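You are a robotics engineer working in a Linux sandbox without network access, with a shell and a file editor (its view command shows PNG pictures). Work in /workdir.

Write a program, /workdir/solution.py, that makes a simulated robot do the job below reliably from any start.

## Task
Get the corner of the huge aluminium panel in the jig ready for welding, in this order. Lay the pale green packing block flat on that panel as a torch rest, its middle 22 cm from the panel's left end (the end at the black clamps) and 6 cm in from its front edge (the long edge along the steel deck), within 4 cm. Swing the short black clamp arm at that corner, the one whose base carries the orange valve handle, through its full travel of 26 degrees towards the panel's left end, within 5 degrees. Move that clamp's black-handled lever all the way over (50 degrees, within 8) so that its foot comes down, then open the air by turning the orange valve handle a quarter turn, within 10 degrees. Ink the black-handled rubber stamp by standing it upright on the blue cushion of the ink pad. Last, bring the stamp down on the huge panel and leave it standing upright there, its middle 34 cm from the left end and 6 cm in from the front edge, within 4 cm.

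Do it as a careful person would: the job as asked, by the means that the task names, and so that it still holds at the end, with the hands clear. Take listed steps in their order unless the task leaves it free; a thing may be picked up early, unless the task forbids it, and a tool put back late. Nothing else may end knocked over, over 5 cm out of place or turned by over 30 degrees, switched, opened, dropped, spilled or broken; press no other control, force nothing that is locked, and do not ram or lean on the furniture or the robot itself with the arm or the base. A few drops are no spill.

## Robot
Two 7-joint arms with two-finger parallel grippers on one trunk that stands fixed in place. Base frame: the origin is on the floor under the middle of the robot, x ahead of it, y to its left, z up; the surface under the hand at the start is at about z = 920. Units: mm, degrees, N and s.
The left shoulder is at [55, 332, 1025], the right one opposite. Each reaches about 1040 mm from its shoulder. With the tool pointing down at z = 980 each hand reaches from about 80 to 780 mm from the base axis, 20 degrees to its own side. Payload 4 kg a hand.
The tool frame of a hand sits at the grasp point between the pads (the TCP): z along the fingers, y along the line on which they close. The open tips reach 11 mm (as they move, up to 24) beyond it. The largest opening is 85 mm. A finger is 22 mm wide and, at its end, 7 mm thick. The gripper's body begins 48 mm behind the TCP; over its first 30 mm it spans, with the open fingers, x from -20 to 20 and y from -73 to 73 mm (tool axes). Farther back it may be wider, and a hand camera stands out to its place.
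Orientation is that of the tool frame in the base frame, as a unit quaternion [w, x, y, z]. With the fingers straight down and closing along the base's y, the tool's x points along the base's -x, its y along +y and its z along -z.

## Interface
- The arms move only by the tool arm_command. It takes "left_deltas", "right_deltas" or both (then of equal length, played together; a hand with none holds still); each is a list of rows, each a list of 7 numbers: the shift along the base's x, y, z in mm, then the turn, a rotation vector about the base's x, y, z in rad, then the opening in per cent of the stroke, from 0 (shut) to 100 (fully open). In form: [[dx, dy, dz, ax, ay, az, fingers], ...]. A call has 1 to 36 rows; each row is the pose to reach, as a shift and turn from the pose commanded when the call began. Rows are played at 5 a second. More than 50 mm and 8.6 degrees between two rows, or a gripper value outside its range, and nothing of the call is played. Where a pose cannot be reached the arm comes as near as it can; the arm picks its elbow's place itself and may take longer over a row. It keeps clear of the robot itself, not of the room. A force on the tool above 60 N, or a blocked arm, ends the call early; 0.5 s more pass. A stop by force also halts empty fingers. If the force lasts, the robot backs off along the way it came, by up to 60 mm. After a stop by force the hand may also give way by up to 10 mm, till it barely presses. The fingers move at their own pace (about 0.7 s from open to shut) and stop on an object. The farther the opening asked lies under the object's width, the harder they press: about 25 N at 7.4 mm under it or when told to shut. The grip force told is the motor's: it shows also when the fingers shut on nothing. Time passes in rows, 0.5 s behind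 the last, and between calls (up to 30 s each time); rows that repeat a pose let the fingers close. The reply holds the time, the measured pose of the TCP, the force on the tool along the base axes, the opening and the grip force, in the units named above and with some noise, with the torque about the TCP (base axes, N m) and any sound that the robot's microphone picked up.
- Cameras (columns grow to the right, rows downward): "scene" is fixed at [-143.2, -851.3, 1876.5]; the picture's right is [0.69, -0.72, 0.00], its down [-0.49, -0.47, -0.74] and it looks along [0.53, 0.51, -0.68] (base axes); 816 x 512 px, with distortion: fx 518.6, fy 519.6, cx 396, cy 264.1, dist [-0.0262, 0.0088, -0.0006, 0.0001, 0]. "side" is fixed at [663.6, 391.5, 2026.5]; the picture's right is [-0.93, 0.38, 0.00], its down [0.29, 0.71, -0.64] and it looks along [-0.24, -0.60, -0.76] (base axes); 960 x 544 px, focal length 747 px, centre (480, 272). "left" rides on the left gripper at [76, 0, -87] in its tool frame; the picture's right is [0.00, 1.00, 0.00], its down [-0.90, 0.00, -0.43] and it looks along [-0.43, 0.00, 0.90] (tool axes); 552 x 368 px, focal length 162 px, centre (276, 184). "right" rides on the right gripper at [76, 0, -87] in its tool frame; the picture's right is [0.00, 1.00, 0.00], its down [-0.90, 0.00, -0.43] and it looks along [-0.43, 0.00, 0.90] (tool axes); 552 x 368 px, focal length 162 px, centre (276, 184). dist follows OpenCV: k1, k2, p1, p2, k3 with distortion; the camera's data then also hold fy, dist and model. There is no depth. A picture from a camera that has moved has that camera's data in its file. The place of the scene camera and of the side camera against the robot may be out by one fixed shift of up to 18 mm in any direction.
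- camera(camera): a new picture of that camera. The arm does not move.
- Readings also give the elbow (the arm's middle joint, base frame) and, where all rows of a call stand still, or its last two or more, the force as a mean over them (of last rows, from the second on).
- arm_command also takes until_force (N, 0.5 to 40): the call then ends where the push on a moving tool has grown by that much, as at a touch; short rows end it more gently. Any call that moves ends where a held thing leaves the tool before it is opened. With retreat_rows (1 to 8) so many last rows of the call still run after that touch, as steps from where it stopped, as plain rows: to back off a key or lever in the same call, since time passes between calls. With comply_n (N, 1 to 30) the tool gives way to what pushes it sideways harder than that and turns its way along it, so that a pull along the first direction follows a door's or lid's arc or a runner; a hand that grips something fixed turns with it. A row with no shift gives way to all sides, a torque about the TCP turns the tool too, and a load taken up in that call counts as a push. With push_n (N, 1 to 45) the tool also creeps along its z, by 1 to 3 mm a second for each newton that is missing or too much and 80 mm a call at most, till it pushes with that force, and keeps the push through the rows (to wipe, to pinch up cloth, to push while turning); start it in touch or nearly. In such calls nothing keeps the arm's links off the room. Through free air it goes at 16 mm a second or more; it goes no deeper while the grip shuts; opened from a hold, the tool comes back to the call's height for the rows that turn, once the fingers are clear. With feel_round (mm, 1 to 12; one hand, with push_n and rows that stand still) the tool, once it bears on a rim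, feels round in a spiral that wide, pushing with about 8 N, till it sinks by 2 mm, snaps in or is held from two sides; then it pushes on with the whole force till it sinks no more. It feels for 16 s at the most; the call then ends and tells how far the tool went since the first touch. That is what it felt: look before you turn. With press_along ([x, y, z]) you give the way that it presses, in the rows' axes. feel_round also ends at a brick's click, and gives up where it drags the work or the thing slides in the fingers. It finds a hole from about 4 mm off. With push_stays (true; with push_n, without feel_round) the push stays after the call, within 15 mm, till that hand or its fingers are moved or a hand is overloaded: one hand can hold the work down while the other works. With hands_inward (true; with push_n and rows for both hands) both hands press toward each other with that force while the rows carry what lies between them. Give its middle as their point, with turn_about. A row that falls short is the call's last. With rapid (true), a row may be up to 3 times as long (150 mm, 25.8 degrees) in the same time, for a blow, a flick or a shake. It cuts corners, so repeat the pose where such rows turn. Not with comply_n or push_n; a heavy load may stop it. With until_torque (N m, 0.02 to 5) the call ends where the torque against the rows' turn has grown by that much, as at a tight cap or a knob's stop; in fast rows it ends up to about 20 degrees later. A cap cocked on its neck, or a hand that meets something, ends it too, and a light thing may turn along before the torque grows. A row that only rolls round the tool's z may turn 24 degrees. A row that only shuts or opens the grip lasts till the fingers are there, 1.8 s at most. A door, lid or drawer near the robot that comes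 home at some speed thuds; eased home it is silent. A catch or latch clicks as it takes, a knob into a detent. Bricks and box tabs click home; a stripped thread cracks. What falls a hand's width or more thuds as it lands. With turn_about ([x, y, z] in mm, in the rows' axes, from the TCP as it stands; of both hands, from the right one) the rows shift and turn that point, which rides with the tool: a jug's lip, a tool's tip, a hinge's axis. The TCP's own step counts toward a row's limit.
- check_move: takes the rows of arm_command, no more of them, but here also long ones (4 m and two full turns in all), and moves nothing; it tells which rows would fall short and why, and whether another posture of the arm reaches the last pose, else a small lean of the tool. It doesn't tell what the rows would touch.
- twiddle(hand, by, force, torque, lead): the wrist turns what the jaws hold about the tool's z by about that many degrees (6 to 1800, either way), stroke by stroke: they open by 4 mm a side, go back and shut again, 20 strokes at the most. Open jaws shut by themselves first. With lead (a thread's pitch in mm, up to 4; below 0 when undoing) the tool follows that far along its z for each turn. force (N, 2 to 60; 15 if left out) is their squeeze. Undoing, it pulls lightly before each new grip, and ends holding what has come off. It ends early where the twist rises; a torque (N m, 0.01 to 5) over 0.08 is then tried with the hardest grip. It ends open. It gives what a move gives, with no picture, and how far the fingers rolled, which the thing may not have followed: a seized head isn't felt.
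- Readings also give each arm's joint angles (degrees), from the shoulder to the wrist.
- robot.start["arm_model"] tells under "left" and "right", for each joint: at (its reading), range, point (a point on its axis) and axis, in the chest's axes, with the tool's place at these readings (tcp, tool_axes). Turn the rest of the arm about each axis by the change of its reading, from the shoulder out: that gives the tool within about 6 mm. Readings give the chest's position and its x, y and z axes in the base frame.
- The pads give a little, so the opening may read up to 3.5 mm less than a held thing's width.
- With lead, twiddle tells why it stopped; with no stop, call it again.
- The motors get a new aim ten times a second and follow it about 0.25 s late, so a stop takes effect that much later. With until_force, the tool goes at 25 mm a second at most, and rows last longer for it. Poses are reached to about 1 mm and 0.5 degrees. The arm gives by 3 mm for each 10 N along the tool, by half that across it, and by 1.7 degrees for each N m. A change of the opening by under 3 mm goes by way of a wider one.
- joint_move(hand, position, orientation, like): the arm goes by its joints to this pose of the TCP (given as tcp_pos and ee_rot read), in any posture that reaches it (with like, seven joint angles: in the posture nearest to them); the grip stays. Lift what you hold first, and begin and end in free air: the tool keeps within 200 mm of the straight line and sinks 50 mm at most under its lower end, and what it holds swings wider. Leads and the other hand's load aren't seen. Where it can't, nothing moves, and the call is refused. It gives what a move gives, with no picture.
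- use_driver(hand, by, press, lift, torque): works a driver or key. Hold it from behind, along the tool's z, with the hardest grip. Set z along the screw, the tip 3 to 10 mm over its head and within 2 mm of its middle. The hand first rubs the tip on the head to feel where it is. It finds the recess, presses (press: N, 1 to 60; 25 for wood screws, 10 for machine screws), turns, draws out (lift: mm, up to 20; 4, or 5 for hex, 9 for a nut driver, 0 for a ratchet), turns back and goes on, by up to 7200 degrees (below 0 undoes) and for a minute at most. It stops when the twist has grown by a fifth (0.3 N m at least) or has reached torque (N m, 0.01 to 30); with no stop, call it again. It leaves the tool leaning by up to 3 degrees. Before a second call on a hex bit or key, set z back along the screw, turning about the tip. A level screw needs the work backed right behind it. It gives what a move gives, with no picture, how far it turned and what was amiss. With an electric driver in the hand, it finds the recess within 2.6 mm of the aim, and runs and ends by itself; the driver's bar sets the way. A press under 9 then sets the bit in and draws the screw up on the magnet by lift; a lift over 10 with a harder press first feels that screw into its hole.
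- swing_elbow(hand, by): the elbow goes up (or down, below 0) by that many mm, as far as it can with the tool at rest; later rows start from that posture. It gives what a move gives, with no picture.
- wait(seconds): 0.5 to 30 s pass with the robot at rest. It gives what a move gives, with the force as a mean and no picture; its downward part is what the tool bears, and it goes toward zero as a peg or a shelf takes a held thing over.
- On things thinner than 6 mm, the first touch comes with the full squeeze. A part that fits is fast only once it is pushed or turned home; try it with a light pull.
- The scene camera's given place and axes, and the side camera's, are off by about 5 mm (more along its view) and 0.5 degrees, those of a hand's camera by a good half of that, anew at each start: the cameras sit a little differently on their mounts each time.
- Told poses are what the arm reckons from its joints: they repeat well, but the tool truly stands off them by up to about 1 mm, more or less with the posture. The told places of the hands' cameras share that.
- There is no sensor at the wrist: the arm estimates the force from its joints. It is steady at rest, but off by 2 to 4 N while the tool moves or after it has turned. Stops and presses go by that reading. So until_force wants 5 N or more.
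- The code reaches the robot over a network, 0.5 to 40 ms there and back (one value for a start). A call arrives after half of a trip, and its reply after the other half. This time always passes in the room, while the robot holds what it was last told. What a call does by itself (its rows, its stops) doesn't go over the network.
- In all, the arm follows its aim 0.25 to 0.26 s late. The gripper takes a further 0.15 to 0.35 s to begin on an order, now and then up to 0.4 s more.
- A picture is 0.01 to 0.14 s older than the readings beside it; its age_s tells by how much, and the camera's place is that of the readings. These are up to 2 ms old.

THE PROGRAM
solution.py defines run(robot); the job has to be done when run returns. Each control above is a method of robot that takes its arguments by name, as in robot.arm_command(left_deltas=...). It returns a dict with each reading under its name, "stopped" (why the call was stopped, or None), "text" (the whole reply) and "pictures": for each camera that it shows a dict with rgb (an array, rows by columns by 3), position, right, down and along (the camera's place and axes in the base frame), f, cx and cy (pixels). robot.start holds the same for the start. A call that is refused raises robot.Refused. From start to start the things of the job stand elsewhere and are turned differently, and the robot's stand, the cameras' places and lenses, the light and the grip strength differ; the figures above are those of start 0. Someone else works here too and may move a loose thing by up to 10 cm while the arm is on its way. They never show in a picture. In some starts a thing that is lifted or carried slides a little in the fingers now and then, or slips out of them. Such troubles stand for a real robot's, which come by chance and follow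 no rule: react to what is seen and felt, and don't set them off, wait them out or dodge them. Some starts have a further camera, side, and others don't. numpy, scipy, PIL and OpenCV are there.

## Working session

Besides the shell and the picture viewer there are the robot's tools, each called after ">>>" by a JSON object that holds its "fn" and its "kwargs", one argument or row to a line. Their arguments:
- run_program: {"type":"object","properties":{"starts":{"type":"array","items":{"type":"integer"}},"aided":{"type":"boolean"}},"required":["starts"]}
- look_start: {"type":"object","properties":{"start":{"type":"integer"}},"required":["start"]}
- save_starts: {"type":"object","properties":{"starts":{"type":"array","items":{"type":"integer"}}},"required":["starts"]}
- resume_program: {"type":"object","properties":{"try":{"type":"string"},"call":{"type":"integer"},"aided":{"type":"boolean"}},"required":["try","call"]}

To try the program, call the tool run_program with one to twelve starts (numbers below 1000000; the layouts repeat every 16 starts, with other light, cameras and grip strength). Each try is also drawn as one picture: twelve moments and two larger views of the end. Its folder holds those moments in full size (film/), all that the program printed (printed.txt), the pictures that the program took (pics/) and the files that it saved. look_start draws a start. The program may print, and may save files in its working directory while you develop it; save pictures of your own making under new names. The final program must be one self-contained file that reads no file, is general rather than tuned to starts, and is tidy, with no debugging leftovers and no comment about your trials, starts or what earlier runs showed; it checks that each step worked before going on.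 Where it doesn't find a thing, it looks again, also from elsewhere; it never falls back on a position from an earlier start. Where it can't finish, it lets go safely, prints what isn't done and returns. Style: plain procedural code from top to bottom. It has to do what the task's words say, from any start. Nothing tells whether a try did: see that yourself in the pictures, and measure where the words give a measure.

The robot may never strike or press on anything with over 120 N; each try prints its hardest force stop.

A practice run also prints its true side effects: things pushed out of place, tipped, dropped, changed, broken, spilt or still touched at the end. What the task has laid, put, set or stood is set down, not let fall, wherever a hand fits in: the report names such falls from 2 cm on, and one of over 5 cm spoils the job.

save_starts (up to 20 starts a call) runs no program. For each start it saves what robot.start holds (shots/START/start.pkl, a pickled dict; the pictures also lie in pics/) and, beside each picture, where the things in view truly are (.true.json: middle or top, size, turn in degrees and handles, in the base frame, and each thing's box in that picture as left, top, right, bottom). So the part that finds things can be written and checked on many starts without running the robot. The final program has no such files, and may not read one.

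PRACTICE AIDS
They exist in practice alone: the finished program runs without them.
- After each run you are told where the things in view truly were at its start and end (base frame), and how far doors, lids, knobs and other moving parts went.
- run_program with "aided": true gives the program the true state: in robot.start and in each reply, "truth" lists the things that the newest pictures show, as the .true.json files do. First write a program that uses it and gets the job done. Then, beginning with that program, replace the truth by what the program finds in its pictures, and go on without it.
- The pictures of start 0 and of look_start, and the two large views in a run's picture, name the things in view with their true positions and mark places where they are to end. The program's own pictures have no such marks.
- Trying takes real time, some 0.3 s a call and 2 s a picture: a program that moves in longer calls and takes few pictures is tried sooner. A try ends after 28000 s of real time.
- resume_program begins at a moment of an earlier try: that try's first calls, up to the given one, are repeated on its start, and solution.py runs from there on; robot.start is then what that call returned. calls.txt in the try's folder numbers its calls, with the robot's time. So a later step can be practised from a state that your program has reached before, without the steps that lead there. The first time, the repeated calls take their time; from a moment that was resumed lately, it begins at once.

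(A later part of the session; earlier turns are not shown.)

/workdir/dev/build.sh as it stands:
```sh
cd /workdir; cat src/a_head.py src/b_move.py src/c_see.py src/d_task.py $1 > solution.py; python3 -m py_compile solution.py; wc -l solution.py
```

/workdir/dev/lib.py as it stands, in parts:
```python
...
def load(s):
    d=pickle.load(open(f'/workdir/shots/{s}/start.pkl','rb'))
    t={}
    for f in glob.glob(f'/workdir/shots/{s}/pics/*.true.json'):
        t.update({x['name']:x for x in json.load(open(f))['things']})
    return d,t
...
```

```bash
cd /workdir && cat src/d_task.py; cat dev/spy.py dev/drop.py
```

```text
# ---------------------------------------------------------------- finding

def hover(cell, point, height=360):
    """Takes the hand's camera over a point, with the wide side of its picture along the panel's edge."""
    views = grips(range(0, 360, 15), range(-45, 46, 15))
    costs = 0.4 * lean(views) + 0.3 * np.abs(wrap(heading(views), 180))
    poses = shift(point) @ turn(Z, heading(cell.jig)) @ views @ shift(-height * Z - CAMERA_MOUNT)
    return reach(cell, poses[:, None], costs, [stage_of(cell, finger_gap(cell))]) is not None


def find_jig(cell):
    """Locates the jig, first roughly, then from close by, and picks the hand that is nearer the deck."""
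    pictures = [prepare(*item) for item in cell.robot.start["pictures"].items()]
    for offset in ((0, 0, 0), (50, 30, 0), (-50, -40, 0), (80, -60, 0)):
        cell.jig, score = jig_roughly(pictures)
        if score > 0.6:
            point = place(cell.jig, np.add(DECK_MIDDLE, offset))
            cell.hand = "left" if point[1] > 0 else "right"
            for picture, name in product(pictures, THINGS):
                spot(cell, name, picture, 0.7)
            hover(cell, point)
            cell.mount_errors[cell.hand] += mount_error(look(cell), tool_pose(cell))
            cell.jig, score = jig_exactly(look(cell), cell.jig)
            if score > 20:
                cell.doubt = 0
                return True
        pictures = [look(cell, camera) for camera in cell.robot.start["pictures"]]
    return False


def find(cell, name):
    """Locates a loose thing with the hand's camera, from other places if need be."""
    if see(cell, name):
        return True
    see_from_afar(cell, name)
    points = [cell.things[name][:3, 3]] if name in cell.things else []
    points += list(apply(cell.jig, np.add(DECK_MIDDLE, [(0, 0, 0), (-170, -100, 0), (220, 50, 0), (60, -150, 0)])))
    return any(hover(cell, point) and see(cell, name) for point in points)


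# ---------------------------------------------------------------- carrying

def is_upright(pose):
    return pose[2, 2] > 0.9


def goal_poses(cell, goal):
    """The poses in which a thing may end on the cushion (goal "pad") or at a point of the jig."""
    if goal == "pad":
        return cell.things["pad"] @ shift(CUSHION_TOP * Z) @ turn(Z, (0, 180))
    return cell.jig @ shift(goal) @ turn(Z, range(0, 360, 30))


def rests_at(cell, name, goal):
    offset = seen_from(goal_poses(cell, goal)[0], cell.things[name][:3, 3])
    askew = abs(wrap(heading(cell.things[name]) - heading(goal_poses(cell, goal)[0]), 180))
    if goal == "pad" and (askew > 20 or abs(offset[1]) > 10):
        return False
    return is_upright(cell.things[name]) and np.linalg.norm(offset) < 18


def ways_to_hold(name, pose):
    """Sets of tool poses in a thing's frame, the best set first, each with its width and opening."""
    if name == "block":
        return [(shift(1.5 * Z) @ grips((roll, roll + 180), range(-60, 61, 10), width), width, opening)
                for roll, width, opening in ((0, 40, 66), (0, 40, 52), (90, 72, FULL_GAP))]
    if is_upright(pose):
        return [(shift(STAMP_KNOB * Z) @ grips(range(0, 360, 15), range(-45, 46, 15)), 28, 60)]
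    return [(shift(STAMP_KNOB * Z) @ grips((90, 270), (-70, -55, -40, 40, 55, 70)) @ shift(-10 * Z), 28, 55)]


def carries(cell, name, start, goal):
    """Low ways (n, 13, 4, 4) for a thing from the pose start to its goal, and their costs."""
    ends = goal_poses(cell, goal)
    lifted = shift((CARRY_Z - start[2, 3] + 14 * (1 - start[2, 2])) * Z) @ start
    body = [(x, 0, 10, 22) for x in (-18, 0, 18)]
    boxes, s = obstacles(cell, (name, "surfaces", "pad")), np.linspace(0, 1, 11)
    ways, costs = [], []
    for end, (swerve, rise) in product(ends, ((0, 0), (-70, 0), (70, 0), (-130, 0), (130, 0), (0, 60))):
        aside = unit(np.cross(Z, end[:3, 3] - start[:3, 3]) + 1e-6 * X)
        detour = np.outer(swerve * np.sin(np.pi * s), aside) + np.outer(rise * np.minimum(3 - 3 * s, 1), Z)
        way = shift(detour) @ between(lifted, shift((CARRY_Z - end[2, 3]) * Z) @ end, s)
        ways.append([start, *way, end])
        costs.append(0.1 * abs(wrap(heading(end) - heading(start))) + 0.08 * abs(swerve) + rise
                     + tightness(clearance(carried_balls(way[1:-1], body), boxes)))
    return np.array(ways), np.array(costs)


def stand_off(poses):
    return shift(25 * Z) @ poses @ shift(-45 * Z)


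def carrying_paths(cell, name, start, goal, holds, width, opening):
    """Tool paths that come in, hold a thing, take it to its goal and leave; their costs and stages."""
    ways, costs = carries(cell, name, start, goal)
    held = (ways[:, None] @ holds[:, None]).reshape(-1, *ways.shape[1:])
    paths = np.hstack([stand_off(held[:, :1]), held, stand_off(held[:, -1:])])
    before, during, after = (stage_of(cell, gap, (name,), ("surfaces",)) for gap in (opening, width, width + 16))
    return (paths, np.repeat(costs, len(holds)) + 0.8 * lean(held).mean(1),
            [before] * 2 + [during] * (held.shape[1] - 2) + [after] * 2)


def holds_width(cell, width):
    return -6 < finger_gap(cell) - width < 4


def is_holding(cell):
    return finger_gap(cell) > NARROWEST_HOLD


def pick_up(cell, name, goal):
    """Grips a thing in a way that also suits its goal. Returns the rest of the path, or None."""
    planned = cell.things[name]
    for holds, width, opening in ways_to_hold(name, planned):
        path = reach(cell, *carrying_paths(cell, name, planned, goal, holds, width, opening))
        if path is not None:
            break
    else:
        hover(cell, place(cell.jig, DECK_MIDDLE))
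        return None
    if not see(cell, name) or strayed(cell.things[name], planned) > 12:
        return None
    pose = cell.things[name]
    askew = wrap(heading(pose) - heading(planned), 180) if name == "block" else 0
    path[:3] = shift(pose[:3, 3]) @ turn(Z, askew) @ shift(-planned[:3, 3]) @ path[:3]
    # The thing may be moved at any time, so the camera checks on it on the way in.
    for target in between(path[0], path[1], (0.4, 0.7, 1)):
        glide(cell, [target], opening, until_force=10)
        if apart(tool_pose(cell), target, 0) > 5 or not see(cell, name) or strayed(cell.things[name], pose) > 10:
            break
    else:
        set_fingers(cell, 0)
        if holds_width(cell, width):
            cell.hold = np.linalg.inv(pose) @ tool_pose(cell)
            return path[1:]
        set_fingers(cell, opening)
    glide(cell, path[:1], opening, 60)
    return None


def strayed(pose, former):
    """How far a thing has moved, counting a turn by what it does to the thing's ends."""
    return apart(pose, former, 0) + 0.3 * abs(wrap(heading(pose) - heading(former), 180))


def bear(cell, path):
    """Takes the held thing through the poses, and tells whether it is still held at their end.
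    Near the pad, which a slipping thing would drag along, the grip is checked every few mm."""
    poses = subdivided([tool_pose(cell), *path], 22)
    stops = np.nonzero(apart(poses, cell.things["pad"], 0) < 160)[0] + 1 if "pad" in cell.things else []
    return all(not glide(cell, piece, 0, 70) and is_holding(cell) for piece in np.split(poses, stops) if len(piece))


def carry(cell, name, goal, path):
    """Takes the held thing to just over its goal, after the pad if that has been moved meanwhile,
    else back. Returns the tool's pose for setting it down, or None if it has left the fingers."""
    width, trail = finger_gap(cell), [path[0]]
    for _ in range(4):
        trail.extend(path[1:-2])
        if not bear(cell, path[1:-2]):
            break
        if goal != "pad":
            return path[-2]
        former = cell.things["pad"]
        if spot(cell, "pad", look(cell)):
            if strayed(cell.things["pad"], former) < 12:
                return shift(cell.things["pad"][:3, 3] - former[:3, 3]) @ path[-2]
        elif not see_from_afar(cell, "pad"):
            break
        start = tool_pose(cell) @ np.linalg.inv(cell.hold)
        paths, costs, stages = carrying_paths(cell, name, start, goal, cell.hold[None], width, width)
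        motion = choose_motion(cell, paths[:, 1:], costs, stages[1:], held=(name,))
        if motion is None:
            break
        path = motion[2]
    way_back = trail[apart(np.array(trail), tool_pose(cell)).argmin():0:-1]
    return trail[0] if is_holding(cell) and bear(cell, way_back) else None


def set_down(cell, pose):
    """Lowers what the hand may hold till it touches down at about that pose, lets go and draws back."""
    if is_holding(cell):
        glide(cell, [shift((tool_pose(cell) - pose)[2, 3] * Z) @ pose], 0, 50)
        glide(cell, [shift(-8 * Z) @ pose], 0, 12, until_force=6)
        if tool_pose(cell)[2, 3] > pose[2, 3] + 3:
            glide(cell, [shift(-8 * Z) @ pose], 0, 8, until_force=9)
    set_fingers(cell, max(finger_gap(cell), 28) + 16)
    cell.hold = None
    glide(cell, [stand_off(tool_pose(cell))], finger_gap(cell), 60)


def put(cell, name, goal):
    """Moves a thing to its goal, and tells whether it is then seen resting there."""
    for _ in range(8):
        if (goal == "pad" and not find(cell, "pad")) or not find(cell, name):
            return False
        if rests_at(cell, name, goal):
            return True
        path = pick_up(cell, name, goal)
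        if path is not None:
            pose = carry(cell, name, goal, path)
            set_down(cell, shift(-40 * Z) @ tool_pose(cell) if pose is None else pose)
    return False


# ---------------------------------------------------------------- clamp and valve

def hinge_paths(cell, part, angles):
    """Tool paths that come in, move a part through these angles and leave; their costs and stages."""
    if part == "arm":
        point, holds = ARM_PUSH_POINT, grips(range(0, 360, 15), range(-60, 61, 10), 0)
        costs, holds = 0.3 * lean(holds), turn(X, 90) @ holds[:, None]
    elif part == "lever":
        point, holds = KNOB_BALL, turn(Y, 22) @ grips(range(0, 360, 15), range(-120, 121, 15))
        costs, holds = 0.1 * lean(holds), holds[:, None]
    else:
        # The fingers fork the handle loosely, leaning away from the pillar at first and upright at last.
        point, holds = (48, 0, 0), np.vstack(turn(X, [[0], [-10], [-20]]) @ grips((0, 180), range(-30, 31, 10)))
        righting = np.linspace(0, 1, len(angles))[:, None] * np.cross(Z, holds[:, None, :3, 2])
        costs, holds = 0.7 * lean(holds), spin(righting) @ holds[:, None] @ shift(-6 * Z)
    held = hinge_pose(cell, part, angles) @ shift(point) @ holds
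    paths = np.hstack([held[:, :1] @ shift(-55 * Z), held, held[:, -1:] @ shift(-55 * Z)])
    kind = PARTS[part]
    gaps = [kind.opening] * 2 + [kind.width] * (len(angles) - 2) + [kind.opening] * 2
    return paths, costs, [stage_of(cell, gap, (), (part,), **{part: angle})
                          for gap, angle in zip(gaps, np.pad(angles, 1, "edge").clip(0, kind.travel))]


def stroke(cell, kind, poses, angles):
    """Follows the poses of a part's arc, giving way sideways, until it resists; the last stretch
    slowly. Returns the angle at which the hand then stands."""
    give = np.zeros(3)
    for before, pose in zip(poses[:-2], poses[1:-1]):
        if glide(cell, [shift(give) @ pose], kind.gap, 25, until_force=kind.push):
            break
        along, force = unit((pose - before)[:3, 3]), tool_force(cell)
        sideways = force - (force @ along) * along
        give += 0.12 * sideways * (np.linalg.norm(sideways) > 7)
    else:
        glide(cell, [shift(give) @ poses[-1]], kind.gap, 7, until_force=12)
    fine = np.linspace(angles[0], angles[-1], 200)
    arc = np.column_stack([np.interp(fine, angles, poses[:, axis, 3]) for axis in range(3)])
    return fine[np.linalg.norm(arc + give - tool_pose(cell)[:3, 3], axis=1).argmin()]


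def work(cell, part):
    """Moves the clamp arm, the lever or the valve handle to its end, and tells whether it stays there."""
    kind = PARTS[part]
    for _ in range(4):
        first, last = cell.angles[part] - 2 * (part == "arm"), kind.travel - kind.beyond
        angles = np.append(np.linspace(first, max(first + 1, last), 8), kind.travel + kind.beyond)
        path, planned = reach(cell, *hinge_paths(cell, part, angles)), cell.jig
        if path is None:
            hover(cell, place(cell.jig, DECK_MIDDLE))
            continue
        if part == "valve" and see_valve(cell):
            path = cell.jig @ np.linalg.inv(planned) @ path
        if not glide(cell, path[1:2], kind.opening, until_force=kind.push):
            set_fingers(cell, 0)
        gripped = holds_width(cell, kind.width)
        if gripped:
            set_fingers(cell, kind.gap)
            cell.angles[part] = stroke(cell, kind, path[1:-1], angles)
        set_fingers(cell, kind.opening)
        stays = gripped and still_there(cell, part)
        glide(cell, [tool_pose(cell) @ shift(-55 * Z)], kind.opening, 60)
        if part == "valve":
            stays = see_valve(cell) or stays
        excess = cell.angles[part] - kind.travel
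        if stays and excess > -0.7 * kind.beyond:
            if part == "arm":
                # Where its end stop was felt places the jig better than the camera does.
                cell.jig = cell.jig @ shift(np.radians(excess) * ARM_PUSH_POINT[0] * Y)
            cell.angles[part] = kind.travel
            return True
    return False


def still_there(cell, part):
    """Feels whether a part that has just been let go has stayed where the hand left it."""
    if part == "arm":
        end, push = tool_pose(cell), hinge_pose(cell, "arm")[:3, 1]
        glide(cell, [shift(-25 * push) @ end], 0, 50)
        touched = glide(cell, [shift(6 * push) @ end], 0, 10, until_force=8)
        return bool(touched) and apart(tool_pose(cell), end, 0) < 8
    set_fingers(cell, 0)
    there = holds_width(cell, PARTS[part].width)
    set_fingers(cell, PARTS[part].opening)
    return there


# ---------------------------------------------------------------- the job

def check_and_withdraw(cell):
    """Draws the hand up and looks whether block and stamp are still in place."""
    middle = place(cell.jig, np.mean([BLOCK_GOAL, STAMP_GOAL], 0))
    hover(cell, middle)
    done = put(cell, "block", BLOCK_GOAL) and put(cell, "stamp", STAMP_GOAL)
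    hover(cell, middle)
    return done


def run(robot):
    cell = SimpleNamespace(
        robot=robot, readings=dict(robot.start), random=np.random.default_rng(0), hand=None, hold=None,
        arms={hand: read_arm(robot.start, hand) for hand in ("left", "right")},
        mount_errors={camera: np.zeros(3) for camera in robot.start["pictures"]},
        jig=None, doubt=30, things={}, angles=dict.fromkeys(PARTS, 0))
    steps = [
        ("find the jig", find_jig, ()),
        ("lay the packing block on the panel", put, ("block", BLOCK_GOAL)),
        ("swing the short clamp arm", work, ("arm",)),
        ("move the clamp's lever over", work, ("lever",)),
        ("open the air valve", work, ("valve",)),
        ("ink the stamp", put, ("stamp", "pad")),
        ("stand the stamp on the panel", put, ("stamp", STAMP_GOAL)),
        ("confirm that block and stamp are in place", check_and_withdraw, ()),
    ]
    for number, (label, step, arguments) in enumerate(steps):
        try:
            done = step(cell, *arguments)
        except robot.Refused as refusal:
            print("The robot refused a move:", refusal)
            done = False
        if not done:
            if cell.hold is not None:
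                set_down(cell, shift(-100 * Z) @ tool_pose(cell))
            print("Not done:", "; ".join(label for label, _, _ in steps[number:]))
            return
        print("Done:", label)


# ---- development wrapper
import time as _time
_log=open('log.txt','w',buffering=1)
def log(*a): print(*a,file=_log)
NAMES={'block':'packing block','stamp':'rubber stamp','pad':'ink pad top'}
class Spy:
    def __init__(s, robot):
        s.r=robot; s.start=robot.start; s.Refused=robot.Refused; s.truth={}; s.n=0; s.note(robot.start); s.t=_time.process_time()
    def note(s,r):
        for x in r.get('truth',[]): s.truth[x['name']+(' top' if 'top' in x else '')]=x
    def __getattr__(s,name):
        f=getattr(s.r,name)
        def g(**kw):
            cpu=_time.process_time()-s.t; s.n+=1
            try: r=f(**kw)
            except s.Refused as e:
                log('   #',s.n,name,'REFUSED',e); raise
            s.note(r); h=kw.get('hand') or ('left' if 'left_deltas' in kw else 'right')
            o={k:v for k,v in kw.items() if k not in('left_deltas','right_deltas','position','orientation','like','hand')}
            rows=kw.get(h+'_deltas')
            if name=='camera': log('   #',s.n,'camera',kw['camera'])
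            else:
                ex=[l[:110] for l in r['text'].split('\n') if not l.startswith(('left_','right_','chest','clock','right joints','left joints','stops so'))]
                log('   #',s.n,name[:5],len(rows) if rows else '',*o.values(),'t',r['clock'],'p',r.get(h+'_tcp_pos'),'F',r.get(h+'_wrist_force'),'gap',r.get(h+'_finger_gap'),'q',[int(v) for v in r.get(h+'_joint angles',[])],'cpu %.1f'%cpu if cpu>1 else '',*ex)
            s.t=_time.process_time()
            return r
        return g
def _wrap(name,after):
    f=globals()[name]
    def g(*a,**k):
        r=f(*a,**k); after(r,*a); return r
    globals()[name]=g
def _spot(r,cell,name,*a):
    t=SPY.truth.get(NAMES[name]); main=len(a)<2 or a[1]<0.65
    tt=t and (t.get('centre') or t.get('top'),t['yaw'],t.get('tilt'))
    if r:
        p=cell.things[name]; e=np.linalg.norm(p[:2,3]-tt[0][:2]) if t else 0
        if main or e>7: log('spot',name,'' if main else 'aside',p[:3,3].round(),round(heading(p)),'up' if p[2,2]>.9 else 'LYING','fit %.2f'%cell.fit,'err %.0f'%e,'dyaw %.0f'%wrap(heading(p)-tt[1],180) if t else '',tt if t and(e>7 or tt[2]) else '')
    elif main: log('spot',name,'NOT SEEN',tt)
def _jig(r,*a):
    t=SPY.truth.get('front short clamp arm')
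    log('jig',r[0][:2,3].round(1),'%.2f score %.1f'%(heading(r[0]),r[1]),'err',t and (r[0][:2,3]-t['pivot'][:2]).round(1))
_wrap('spot',_spot); _wrap('jig_roughly',_jig); _wrap('jig_exactly',_jig)
_wrap('choose_motion',lambda r,cell,paths,*a: log('plan',paths.shape[:2],'NONE' if r is None else 'lean %.0f'%lean(r[2][0]),getattr(cell,'debug','')))
for _n in('stroke','still_there','rests_at','put','work','hover'):
    _wrap(_n,lambda r,*a,_n=_n: log(_n,*[x for x in a if isinstance(x,str)],'->',r))
def _sv(r,cell):
    t=SPY.truth.get('front short clamp arm'); log('see_valve',r,cell.angles['valve'],'jig',cell.jig[:2,3].round(1),t and t['pivot'][:2])
_wrap('see_valve',_sv)
_wrap('mount_error',lambda r,*a: log('mount',r.round(1)))
_run=run
def run(robot):
    global SPY
    SPY=Spy(robot)
    _run(SPY)

def drop_at(cell,name,xy,yaw):
    global goal_poses,set_down
    g0,s0=goal_poses,set_down
    goal_poses=lambda cell,goal: cell.jig@shift((*xy,STRIP_Z))@turn(Z,(yaw,yaw+180))
    for _ in range(4):
        if not find(cell,name): break
        path=pick_up(cell,name,(0,0,0))
        if path is not None and bear(cell,path[1:-2]):
            set_fingers(cell,50); glide(cell,[stand_off(tool_pose(cell))],50); break
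    goal_poses=g0; look(cell,'scene'); look(cell)
    t=SPY.truth[NAMES[name]]; print('dropped',name,xy,yaw,'->',seen_from(cell.jig,t['centre']).round(),t['yaw'],t['tilt'],t['foot_top_z'],'call',SPY.n); log('DROPPED')
def _test(cell,part):
    lay=int(SPY.start['truth'] and [x for x in SPY.start['truth'] if x['name']=='packing block'][0]['centre'][0])
    for name,xy,yaw in TESTS[lay]:
        if xy[0]=='pad': xy=seen_from(cell.jig,place(cell.things['pad'],(*xy[1:],0)))[:2].round()
        drop_at(cell,name,xy,yaw)
        ok=put(cell,name,BLOCK_GOAL if name=='block' else STAMP_GOAL); print('  recovered',ok)
    return False
work=_test
TESTS={226:[('block',(205,-330),90),('stamp',(205,-430),0),('stamp',(205,-430),90)],
       305:[('block',(222,-330),90),('block',(190,-330),60),('stamp',(225,-430),90),('stamp',(185,-430),45)]}
```

```bash
cd /workdir && ls runs | tail -30 | tr '\n' ' '; ls runs/013_start3 runs/013_start3/pics | tr '\n' ' '; cat runs/013_start3/printed.txt; grep -n DROPPED runs/013_start3/log.txt; cat dev/brief.sh dev/sum.sh dev/show.py
```

```text
003_start1 004_start2 005_start0 005_start2 006_start10 006_start11 006_start4 006_start6 007_start10 007_start2 007_start3 007_start5 008_start4 009_start2 010_start10 010_start2 011_start12 011_start3 011_start5 011_start7 011_start8 011_start9 012_start0 012_start12 012_start13 012_start14 012_start15 013_start3 013_start5 runs/013_start3: calls.txt film film.png log.txt pics printed.txt solution.py  runs/013_start3/pics: 000_left.json 000_left.png 000_right.json 000_right.png 000_scene.json 000_scene.png 000_side.json 000_side.png 003_right.json 003_right.png 004_right.json 004_right.png 005_right.json 005_right.png 010_right.json 010_right.png 012_right.json 012_right.png 015_right.json 015_right.png 017_right.json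 017_right.png 027_right.json 027_right.png 028_right.json 028_right.png 032_right.json 032_right.png 034_right.json 034_right.png 037_right.json 037_right.png 039_right.json 039_right.png 045_scene.json 045_scene.png 046_right.json 046_right.png 047_right.json 047_right.png 048_scene.json 048_scene.png 049_side.json 049_side.png 053_right.json 053_right.png 057_right.json 057_right.png 059_right.json 059_right.png 063_right.json 063_right.png 066_right.json 066_right.png 067_right.json 067_right.png 072_right.json 072_right.png 074_right.json 074_right.png 077_right.json 077_right.png 079_right.json 079_right.png 085_scene.json 085_scene.png 086_right.json 086_right.png 087_right.json 087_right.png 091_right.json 091_right.png 092_scene.json 092_scene.png 094_right.json 094_right.png 098_right.json 098_right.png 099_right.json 099_right.png 104_right.json 104_right.png 105_right.json 105_right.png 110_right.json 110_right.png 111_scene.json 111_scene.png 113_right.json 113_right.png 117_right.json 117_right.png 118_right.json 118_right.png 121_right.json 121_right.png 122_scene.json 122_scene.png 124_right.json 124_right.png 126_right.json 126_right.png 127_right.json 127_right.png 131_right.json 131_right.png 132_scene.json 132_scene.png 134_right.json 134_right.png 138_right.json 138_right.png 139_right.json 139_right.png 143_right.json 143_right.png 144_scene.json 144_scene.png 146_right.json 146_right.png 148_right.json 148_right.png 149_right.json 149_right.png 153_scene.json 153_scene.png 154_right.json 154_right.png 155_right.json 155_right.png 156_scene.json 156_scene.png 158_right.json 158_right.png 160_right.json 160_right.png 161_right.json 161_right.png 166_right.json 166_right.png 167_right.json 167_right.png 172_right.json 172_right.png 173_scene.json 173_scene.png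 175_right.json 175_right.png 178_right.json 178_right.png 179_right.json 179_right.png 184_right.json 184_right.png 185_right.json 185_right.png 190_right.json 190_right.png 191_scene.json 191_scene.png 193_right.json 193_right.png 196_right.json 196_right.png 197_right.json 197_right.png Done: find the jig
Done: lay the packing block on the panel
dropped block (205, -330) 90 -> [-127.  769.    8.] -47.0 180 [0.0, 16.0] call 38
  recovered False
dropped stamp (205, -430) 0 -> [ 183. -379.  933.] -155.0 87 [902.0, 963.0] call 71
  recovered False
dropped stamp (205, -430) 90 -> [ 183. -379.  933.] -155.0 87 [902.0, 963.0] call 130
  recovered False
Not done: swing the short clamp arm; move the clamp's lever over; open the air valve; ink the stamp; stand the stamp on the panel; confirm that block and stamp are in place
63:DROPPED
122:DROPPED
253:DROPPED
# unusual events only
for f in /workdir/runs/$1; do echo "== $(basename $f) $(grep -c '^plan' $f/log.txt) plans; jig $(grep '^jig' $f/log.txt | tail -1 | sed 's/.*score//')"; grep -E "left the tool|NONE|LYING|REFUSED|out of reach|blocked|(hover|put|work|still_there|see_valve).* False|arm_c [0-9]+ (9|10|15|18|22)? ?t .*stopped|sound|heard" $f/log.txt | sed 's/ q \[[^]]*\]//' | cut -c1-190; done
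for f in "$@"; do echo "=== $f"; grep -v "^   #" /workdir/runs/$f/log.txt | grep -v "aside" | sed -e 's/ up fit/ f/; s/  */ /g' | awk '{ if ($1=="spot" && $0 !~ /NOT|LYING|\(/) {printf "%s:%s/%s ", $2, $(NF-4), $(NF-2)} else print }' | cut -c1-200; done
import sys,cv2,numpy as np
sys.path.insert(0,'/workdir/dev')
from lib import grid
d=sys.argv[1]; ims=[]
import glob
for n in sys.argv[2:]:
    f=glob.glob(f'/workdir/runs/{d}/pics/{int(n):03d}_*.png')[0]; im=cv2.resize(cv2.imread(f),(736,490),interpolation=cv2.INTER_CUBIC)
    cv2.putText(im,n,(5,20),0,0.7,(0,255,255),2); ims.append(im)
cv2.imwrite('/tmp/v.png',grid(ims,2))
```

```bash
cd /workdir && python3 dev/show.py 013_start3 86 87 91 85; sed -n 110,160p runs/013_start3/log.txt | sed 's/ q \[[^]]*\]//' | cut -c1-170
```

```text
   # 62 arm_c 3 10 t 95.1 p [372.3, -579.0, 1007.5] F [0.5, -0.8, 0.9] gap 60.3 
   # 63 camera right
spot stamp  [ 372. -579.  920.] 13 up fit 0.94 err 1 dyaw 1 
   # 64 arm_c 3 10 t 97.0 p [372.3, -579.2, 986.2] F [-1.1, -0.8, -0.4] gap 60.3 
   # 65 camera right
spot stamp  [ 371. -579.  920.] 13 up fit 0.94 err 2 dyaw 1 
   # 66 arm_c 5 t 99.9 p [372.4, -579.4, 986.1] F [-0.7, -0.4, -0.1] gap 27.3 
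   # 67 arm_c 17 t 103.9 p [544.3, -629.8, 1022.9] F [-0.2, -1.5, -2.1] gap 27.3 
   # 68 arm_c 5 t 106.0 p [544.2, -630.0, 1024.0] F [0.5, -1.9, -2.0] gap 49.7 
   # 69 arm_c 5 t 107.6 p [544.9, -629.8, 1093.3] F [0.3, -0.5, -2.8] gap 49.7 
   # 70 camera scene
   # 71 camera right
DROPPED
   # 72 camera right
spot stamp  [ 528. -587.  932.] 17 LYING fit 0.80 err 9 dyaw -8 ([523.0, -579.0, 933.0], -155.0, 87)
rests_at stamp -> False
plan (864, 15) NONE (0, 1, 1, 7)
plan (168, 1) lean 0 (0, 0, 0, 9)
   # 73 arm_c 9 t 110.9 p [387.3, -628.0, 1144.5] F [-0.2, -1.8, -1.4] gap 49.7 
   # 74 arm_c 9 t 113.3 p [234.4, -619.6, 1200.1] F [1.3, -0.6, -1.0] gap 49.7 
hover -> True
   # 75 camera right
spot stamp NOT SEEN ([523.0, -579.0, 933.0], -155.0, 87)
   # 76 camera scene
spot stamp  [ 561. -573.  932.] -53 LYING fit 0.78 err 38 dyaw -78 ([523.0, -579.0, 933.0], -155.0, 87)
plan (168, 1) lean 15 (1, 0, 6, 11)
   # 77 arm_c 10 t 116.9 p [415.6, -573.2, 1181.6] F [-1.0, -0.8, 0.4] gap 49.7 
hover -> True
   # 78 camera right
spot stamp  [ 532. -603.  920.] 39 up fit 0.77 err 26 dyaw 14 ([523.0, -579.0, 933.0], -155.0, 87)
rests_at stamp -> False
plan (12096, 15) lean 0 (0, 1, 1, 5)
   # 79 arm_c 10 t 121.1 p [531.7, -603.7, 1055.1] F [-1.8, 0.3, -1.0] gap 49.7 cpu 1.6
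   # 80 arm_c 5 t 123.0 p [531.4, -603.5, 1055.3] F [-1.3, 0.4, -0.8] gap 60.8 
   # 81 camera right
spot stamp  [ 540. -611.  932.] -154 LYING fit 0.81 err 36 dyaw 1 ([523.0, -579.0, 933.0], -155.0, 87)
   # 82 camera right
spot stamp  [ 539. -612.  932.] -153 LYING fit 0.81 err 37 dyaw 2 ([523.0, -579.0, 933.0], -155.0, 87)
rests_at stamp -> False
plan (864, 15) lean 20 (1, 31, 34, 47)
   # 83 arm_c 10 t 127.2 p [513.0, -566.0, 1036.1] F [-0.6, 1.0, -0.9] gap 60.8 cpu 1.1
   # 84 arm_c 9 t 129.5 p [502.6, -540.0, 1013.9] F [-2.7, 1.7, -1.7] gap 60.8 
   # 85 arm_c 5 t 131.4 p [502.7, -539.9, 1014.0] F [-2.6, 1.7, -1.5] gap 55.6 
   # 86 camera right
spot stamp  [ 525. -600.  932.] 56 LYING fit 0.61 err 21 dyaw 31 ([523.0, -579.0, 933.0], -155.0, 87)
   # 87 camera right
spot stamp  [ 526. -597.  932.] 52 LYING fit 0.60 err 19 dyaw 27 ([523.0, -579.0, 933.0], -155.0, 87)
rests_at stamp -> False
plan (864, 15) NONE (1, 31, 34, 47)
plan (168, 1) lean 0 (1, 0, 0, 13)
   # 88 arm_c 10 t 135.9 p [396.9, -572.8, 1082.2] F [-2.3, -0.1, -2.3] gap 55.6 cpu 1.4
```

View /tmp/v.png

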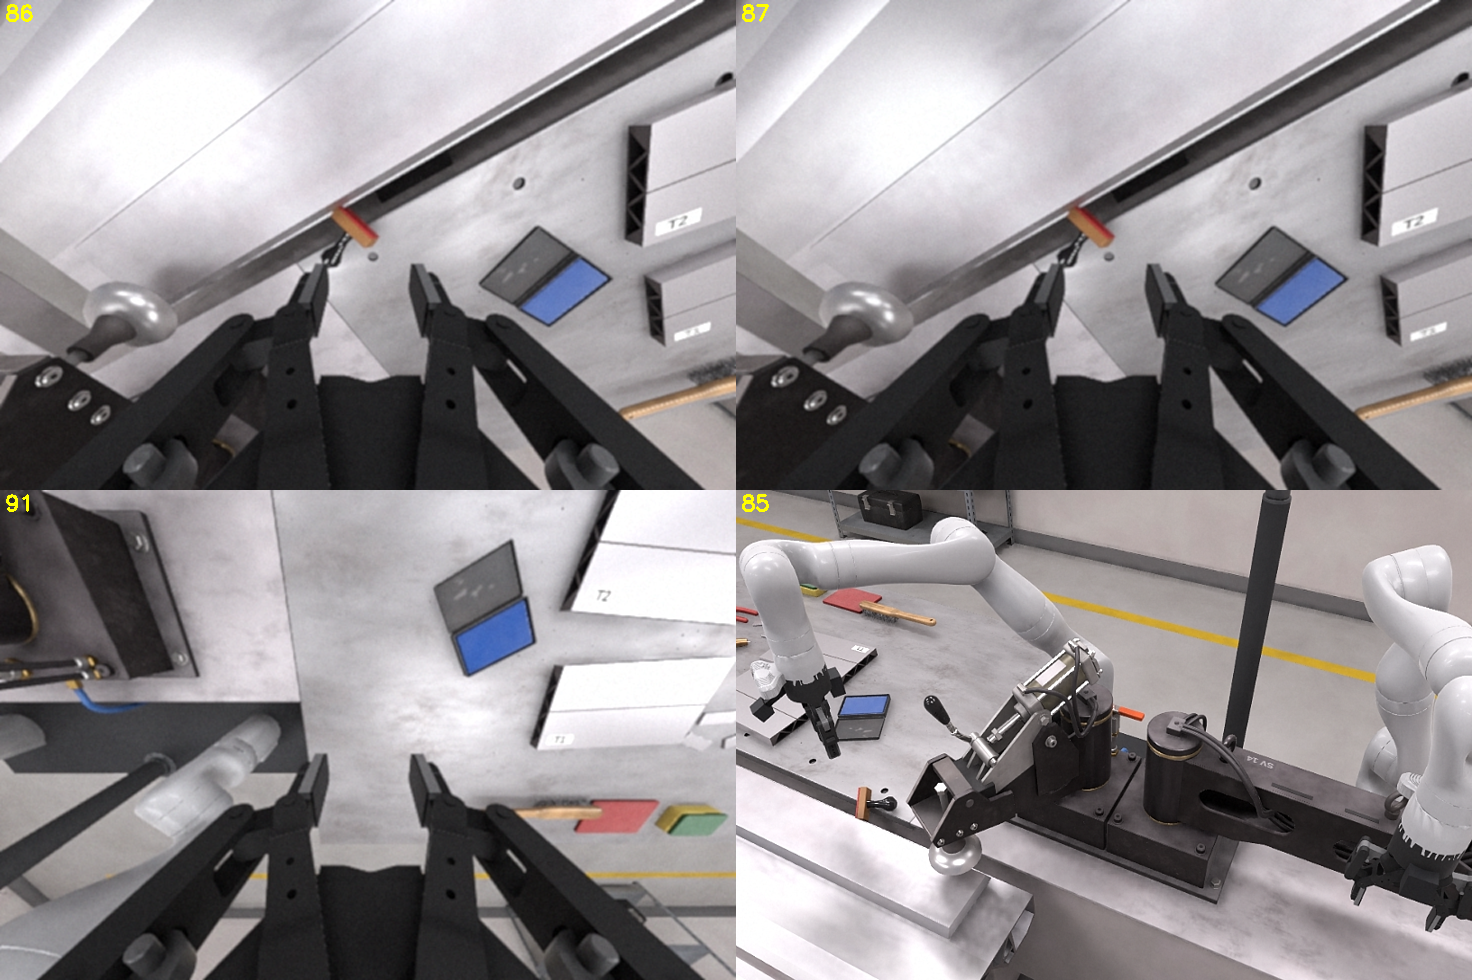

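View /workdir/start0/pics/000_side.png

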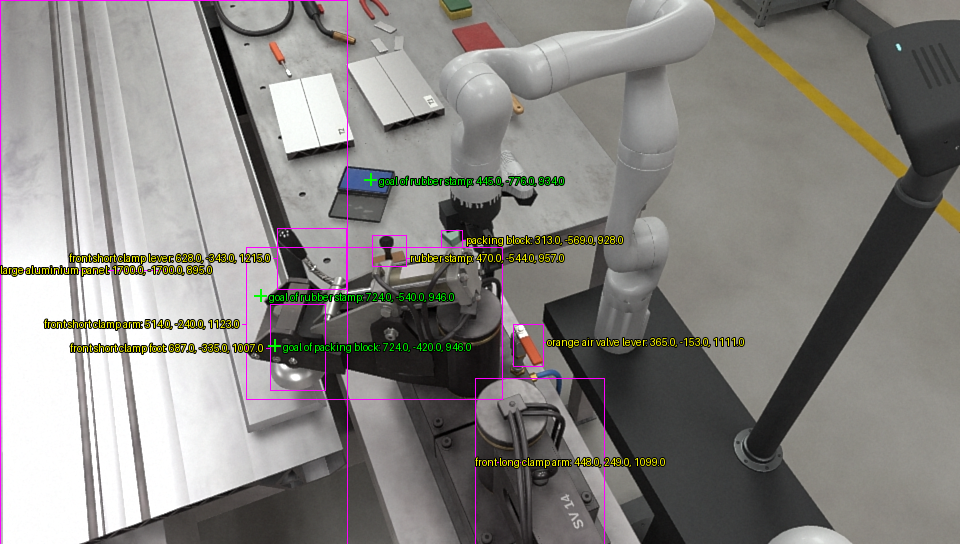

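```bash
cd /workdir && sh dev/build.sh dev/spy.py; cat dev/lib.py; ls dev shots/1 shots/1/pics | tr '\n' ' '
```

```text
1122 solution.py
import pickle,json,glob,numpy as np,cv2,os
def load(s):
    d=pickle.load(open(f'/workdir/shots/{s}/start.pkl','rb'))
    t={}
    for f in glob.glob(f'/workdir/shots/{s}/pics/*.true.json'):
        t.update({x['name']:x for x in json.load(open(f))['things']})
    return d,t
def jigT(t):
    P=np.array(t['front short clamp arm']['pivot'][:2]+[0]); yaw=np.radians(t['large aluminium panel']['yaw']+90)
    c,s=np.cos(yaw),np.sin(yaw)
    return np.array([[c,-s,0],[s,c,0],[0,0,1]]),P
def proj(c,X):
    X=np.atleast_2d(np.asarray(X,float))-c['position']
    z=X@np.array(c['along']); x=X@np.array(c['right'])/z; y=X@np.array(c['down'])/z
    if c.get('dist') is not None:
        k1,k2,p1,p2,k3=c['dist']; r=x*x+y*y; g=1+k1*r+k2*r*r+k3*r**3
        x,y=x*g+2*p1*x*y+p2*(r+2*x*x),y*g+p1*(r+2*y*y)+2*p2*x*y
    return np.stack([c['cx']+c['f']*x,c['cy']+c.get('fy',c['f'])*y],-1),z
def tojig(c,R,P):
    c=dict(c)
    c['position']=R.T@(np.array(c['position'])-P)
    for k in('right','down','along'): c[k]=R.T@np.array(c[k])
    return c
def allshots():
    return sorted(int(x) for x in os.listdir('/workdir/shots'))
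def grid(ims,n):
    ims=list(ims)
    while len(ims)%n: ims.append(ims[0]*0)
    return np.vstack([np.hstack(ims[i:i+n]) for i in range(0,len(ims),n)])
def virt(c,target,half,size=600,gamma=0.7):
    "virtual pinhole view centred on target, +-half mm"
    a=np.array(target,float)-c['position']; d=np.linalg.norm(a); a/=d
    r=np.cross(a,[0,0,1.]); 
    if np.linalg.norm(r)<0.15: r=np.cross(a,[1.,0,0])
    r/=np.linalg.norm(r); dn=np.cross(a,r)
    f=size/2*d/half
    u,v=np.meshgrid(np.arange(size)+.5-size/2,np.arange(size)+.5-size/2)
    X=c['position']+(a+u[...,None]/f*r+v[...,None]/f*dn).reshape(-1,3)*d
    p,_=proj(c,X); p=(p-0.5).reshape(size,size,2).astype(np.float32)
    im=cv2.remap(c['rgb'],p[...,0],p[...,1],cv2.INTER_CUBIC)
    im=(255*(im/255.)**gamma).astype(np.uint8)
    return dict(position=c['position'],right=r,down=dn,along=a,f=f,cx=size/2,cy=size/2,rgb=im)
def bacams():
    ba=pickle.load(open('/workdir/dev/ba.pkl','rb')); out={}
    for (s,k),v in ba.items():
        d,t=load(s); c=dict(d['pictures'][k]); c.update(v); out[s,k]=c
    return out
def ortho(cams,o,a,b,ra,rb,sc,tick=20,gamma=0.6,mode='median'):
    A,B=np.meshgrid(np.arange(ra[0],ra[1],1/sc),np.arange(rb[1],rb[0],-1/sc))
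    X=(np.array(o)+A[...,None]*np.array(a)+B[...,None]*np.array(b)).reshape(-1,3)
    st=[]
    for c in cams:
        p,z=proj(c,X); p=(p-.5).reshape(*A.shape,2).astype(np.float32)
        im=c['rgb'].astype(np.float32); im=im/np.percentile(im,60,axis=(0,1)).astype(np.float32)*130
        st.append(cv2.remap(im,p[...,0],p[...,1],cv2.INTER_CUBIC,borderValue=(np.nan,)*3).astype(np.float16))
    acc=np.zeros(st[0].shape,np.float32); n=acc.copy()
    for x in st: acc+=np.nan_to_num(x); n+=np.isfinite(x)
    im=acc/np.maximum(n,1)
    im=np.ascontiguousarray((255*np.clip(im/255,0,1)**gamma).astype(np.uint8)[...,::-1])
    for x in range(int(np.ceil(ra[0]/tick))*tick,int(ra[1]),tick):
        u=int((x-ra[0])*sc); cv2.putText(im,str(x),(u-12,12),0,0.38,(0,0,255),1)
        for y in range(int(np.ceil(rb[0]/tick))*tick,int(rb[1]),tick):
            v=int((rb[1]-y)*sc); cv2.circle(im,(u,v),1,(0,255,255),-1); cv2.putText(im,str(y),(0,v+4),0,0.38,(0,0,255),1)
    return im
def pic(path):
    c=json.load(open(path[:-4]+'.json')); c['rgb']=cv2.imread(path)[...,::-1].copy(); return c
dev: aided.py ba.pkl ba.py brief.sh build.sh c.png c2.png col.py crops.py dbg.py drop.py exp1.py kin.py lib.py m1.png m2.png m3.png mont.py names.py o1.py o2.py o3.py o4.py off1.py off2.py ov.py show.py slides.py spy.py sum.sh summ.py summ2.py t_jig.py t_see.py  shots/1: pics start.pkl  shots/1/pics: 000_left.json 000_left.png 000_left.true.json 000_right.json 000_right.png 000_right.true.json 000_scene.json 000_scene.png 000_scene.true.json 000_side.json 000_side.png 000_side.true.json 
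```

>>> {"fn": "run_program", "kwargs": {
  "starts": [1],
  "aided": true
}}

```text
start 1: the program ran to its end; ended at 118 s after 23 calls; force stops 0; side effects: none; picture: runs/014_start1/film.png
truly, at the start (base frame, mm): packing block middle [505.0, 1041.0, 928.0], turned -61.0 degrees; large aluminium panel middle [-850.0, 2150.0, 895.0], turned 90.0 degrees; front short clamp arm middle [336.0, 690.0, 1123.0], turned to -26.0 degrees (shut 0.0, open -26.0); front short clamp lever middle [222.0, 793.0, 1215.0], turned to 0.0 degrees (shut 0.0, open 50.0); orange air valve lever middle [485.0, 603.0, 1111.0], turned to 0.0 degrees (shut 0.0, open 90.0); rubber stamp middle [358.0, 1092.0, 957.0], turned -67.0 degrees; ink pad top [393.0, 1225.0, 934.0], turned -54.0 degrees; front long clamp foot middle [402.0, -233.0, 1005.0], slid to 0.0 (shut 0.0, open 44.0); front short clamp foot middle [163.0, 785.0, 1007.0], slid to 0.0 (shut 0.0, open 44.0); front long clamp lever middle [366.0, -138.0, 1233.0], turned to 0.0 degrees (shut 0.0, open 70.0)
truly, at the end (base frame, mm): packing block middle [505.0, 1041.0, 928.0], turned -61.0 degrees; large aluminium panel middle [-850.0, 2150.0, 895.0], turned 90.0 degrees; front short clamp arm middle [336.0, 690.0, 1123.0], turned to -26.0 degrees (shut 0.0, open -26.0); front short clamp lever middle [222.0, 793.0, 1215.0], turned to 0.0 degrees (shut 0.0, open 50.0); orange air valve lever middle [485.0, 603.0, 1111.0], turned to 0.0 degrees (shut 0.0, open 90.0); rubber stamp middle [358.0, 1092.0, 957.0], turned -67.0 degrees; ink pad top [393.0, 1225.0, 934.0], turned -54.0 degrees; front long clamp foot middle [402.0, -233.0, 1005.0], slid to 0.0 (shut 0.0, open 44.0); front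 long clamp lever middle [366.0, -138.0, 1233.0], turned to 0.0 degrees (shut 0.0, open 70.0); front short clamp foot middle [163.0, 785.0, 1007.0], slid to 0.0 (shut 0.0, open 44.0); ink pad middle [422.0, 1246.0, 928.0], turned -54.0 degrees
truly, parts that move: front short clamp arm turns from 0 (shut) to -26 (open) degrees: -26 at the start, -26 to -26 on the way, -26 at the end; front short clamp lever turns from 0 (shut) to 50 (open) degrees: 0 at the start, 0 to 0 on the way, 0 at the end; orange air valve lever turns from 0 (shut) to 90 (open) degrees: 0 at the start, 0 to 0 on the way, 0 at the end; front long clamp foot slides from 0 (shut) to 44 (open) mm: 0 at the start, 0 to 0 on the way, 0 at the end; front short clamp foot slides from 0 (shut) to 44 (open) mm: 0 at the start, 0 to 0 on the way, 0 at the end; front long clamp lever turns from 0 (shut) to 70 (open) degrees: 0 at the start, 0 to 0 on the way, 0 at the end
Done: find the jig
Not done: lay the packing block on the panel; swing the short clamp arm; move the clamp's lever over; open the air valve; ink the stamp; stand the stamp on the panel; confirm that block and stamp are in place
```

```bash
cd /workdir && sh dev/sum.sh 014_start1 | head -14; python3 - <<'E'
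import cv2,numpy as np,pickle
a=cv2.imread('shots/1/pics/000_scene.png'); b=cv2.imread('shots/1/pics/000_side.png')
a=cv2.resize(a,(960,602)); cv2.imwrite('/tmp/v.png',np.vstack([a,b]))
d=pickle.load(open('shots/1/start.pkl','rb'))
print(d['arm_model']['left']); print({k:v for k,v in d.items() if k.startswith(('left','chest','right_tcp'))})
import sys; sys.path.insert(0,'dev')
from lib import *
for s in (1,17,33,49,65,81):
    d,t=load(s); print(s,d['chest position'],t['front short clamp arm']['pivot'],t['large aluminium panel']['yaw'],[(k,t[k].get('centre') or t[k].get('top'),t[k]['yaw']) for k in ('packing block','rubber stamp','ink pad') if k in t], list(d['pictures']))
E
```

```text
=== 014_start1
jig [430. 660.] -179.90 score 2.1 err [19. 10.]
plan (168, 1) lean 45 (4, 21, 22, 49)
hover -> True
mount [-1. -0.4 2.2]
jig [408.5 650.5] 179.55 score 36.7 err [-2.5 0.5]
block:0.90/4 rests_at block -> False
plan (1872, 15) NONE (4, 21, 22, 49)
plan (1872, 15) NONE (4, 21, 22, 49)
plan (1872, 15) NONE (29, 57, 57, 12026)
plan (168, 1) lean 45 (0, 21, 22, 28)
hover -> True
block:0.90/4 rests_at block -> False
plan (1872, 15) NONE (0, 21, 22, 28)
{'at': [-52.23, 3.44, 20.42, 87.75, -1.25, 88.95, -107.37], 'range': [[-175.0, 175.0], [-126.0, 126.0], [-175.0, 175.0], [2.0, 145.0], [-175.0, 175.0], [-117.0, 117.0], [-175.0, 175.0]], 'point': [[60.0, 330.0, -128.4], [55.8, 333.3, 0.0], [58.4, 347.2, 210.0], [72.3, 355.3, 419.9], [140.5, 552.3, 416.2], [172.3, 653.3, 414.4], [172.7, 653.4, 246.9]], 'axis': [[0.0, 0.0, -1.0], [-0.7905, 0.6124, 0.0], [0.0368, 0.0475, 0.9982], [-0.9541, 0.2987, 0.0209], [0.2983, 0.9543, -0.0171], [-0.9545, 0.2984, -0.0008], [0.0011, 0.0009, -1.0]], 'slides': [False, False, False, False, False, False, False], 'tcp': [172.8, 653.5, 104.9], 'tool_axes':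 [[-1.0, -0.0002, -0.0011], [-0.0002, 1.0, 0.0009], [0.0011, 0.0009, -1.0]]}
{'left_tcp_pos': [172.7, 653.5, 1129.6], 'left_ee_rot': [0.001, 0.0, 1.0, 0.001], 'left_wrist_force': [0.0, 0.0, 0.0], 'left_ft_torque': [0.0, 0.0, 0.0], 'left_finger_gap': 85.1, 'left_gripper_force': 0.0, 'left_joint angles': [-52.2, 3.4, 20.4, 87.8, -1.2, 89.0, -107.4], 'left_elbow': [72.1, 355.1, 1445.0], 'right_tcp_pos': [373.8, -334.5, 1129.5], 'chest position': [0.0, 0.1, 1024.8], 'chest axes': [[1.0, 0.0, 0.0], [0.0, 1.0, 0.0], [0.0, 0.0, 1.0]]}
1 [0.0, 0.1, 1024.8] [411.0, 650.0, 1086.0] 90.0 [('packing block', [505.0, 1041.0, 928.0], -61.0), ('rubber stamp', [358.0, 1092.0, 957.0], -67.0), ('ink pad', [393.0, 1225.0, 934.0], -54.0)] ['scene', 'right', 'left', 'side']
17 [0.0, 0.0, 1024.8] [411.0, 650.0, 1086.0] 90.0 [('packing block', [505.0, 1041.0, 928.0], -61.0), ('rubber stamp', [358.0, 1092.0, 957.0], -67.0), ('ink pad', [393.0, 1225.0, 934.0], -54.0)] ['scene', 'right', 'left', 'side']
33 [0.0, -0.2, 1024.8] [411.0, 650.0, 1086.0] 90.0 [('packing block', [505.0, 1041.0, 928.0], -61.0), ('rubber stamp', [358.0, 1092.0, 957.0], -67.0), ('ink pad', [393.0, 1225.0, 934.0], -54.0)] ['scene', 'right', 'left', 'side']
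49 [-0.1, 0.1, 1024.9] [411.0, 650.0, 1086.0] 90.0 [('packing block', [505.0, 1041.0, 928.0], -61.0), ('rubber stamp', [358.0, 1092.0, 957.0], -67.0), ('ink pad', [393.0, 1225.0, 934.0], -54.0)] ['scene', 'right', 'left', 'side']
65 [0.1, 0.2, 1024.7] [411.0, 650.0, 1086.0] 90.0 [('packing block', [505.0, 1041.0, 928.0], -61.0), ('rubber stamp', [358.0, 1092.0, 957.0], -67.0), ('ink pad', [393.0, 1225.0, 934.0], -54.0)] ['scene', 'right', 'left', 'side']
81 [0.0, -0.1, 1024.8] [411.0, 650.0, 1086.0] 90.0 [('packing block', [505.0, 1041.0, 928.0], -61.0), ('rubber stamp', [358.0, 1092.0, 957.0], -67.0), ('ink pad', [393.0, 1225.0, 934.0], -54.0)] ['scene', 'right', 'left', 'side']
```

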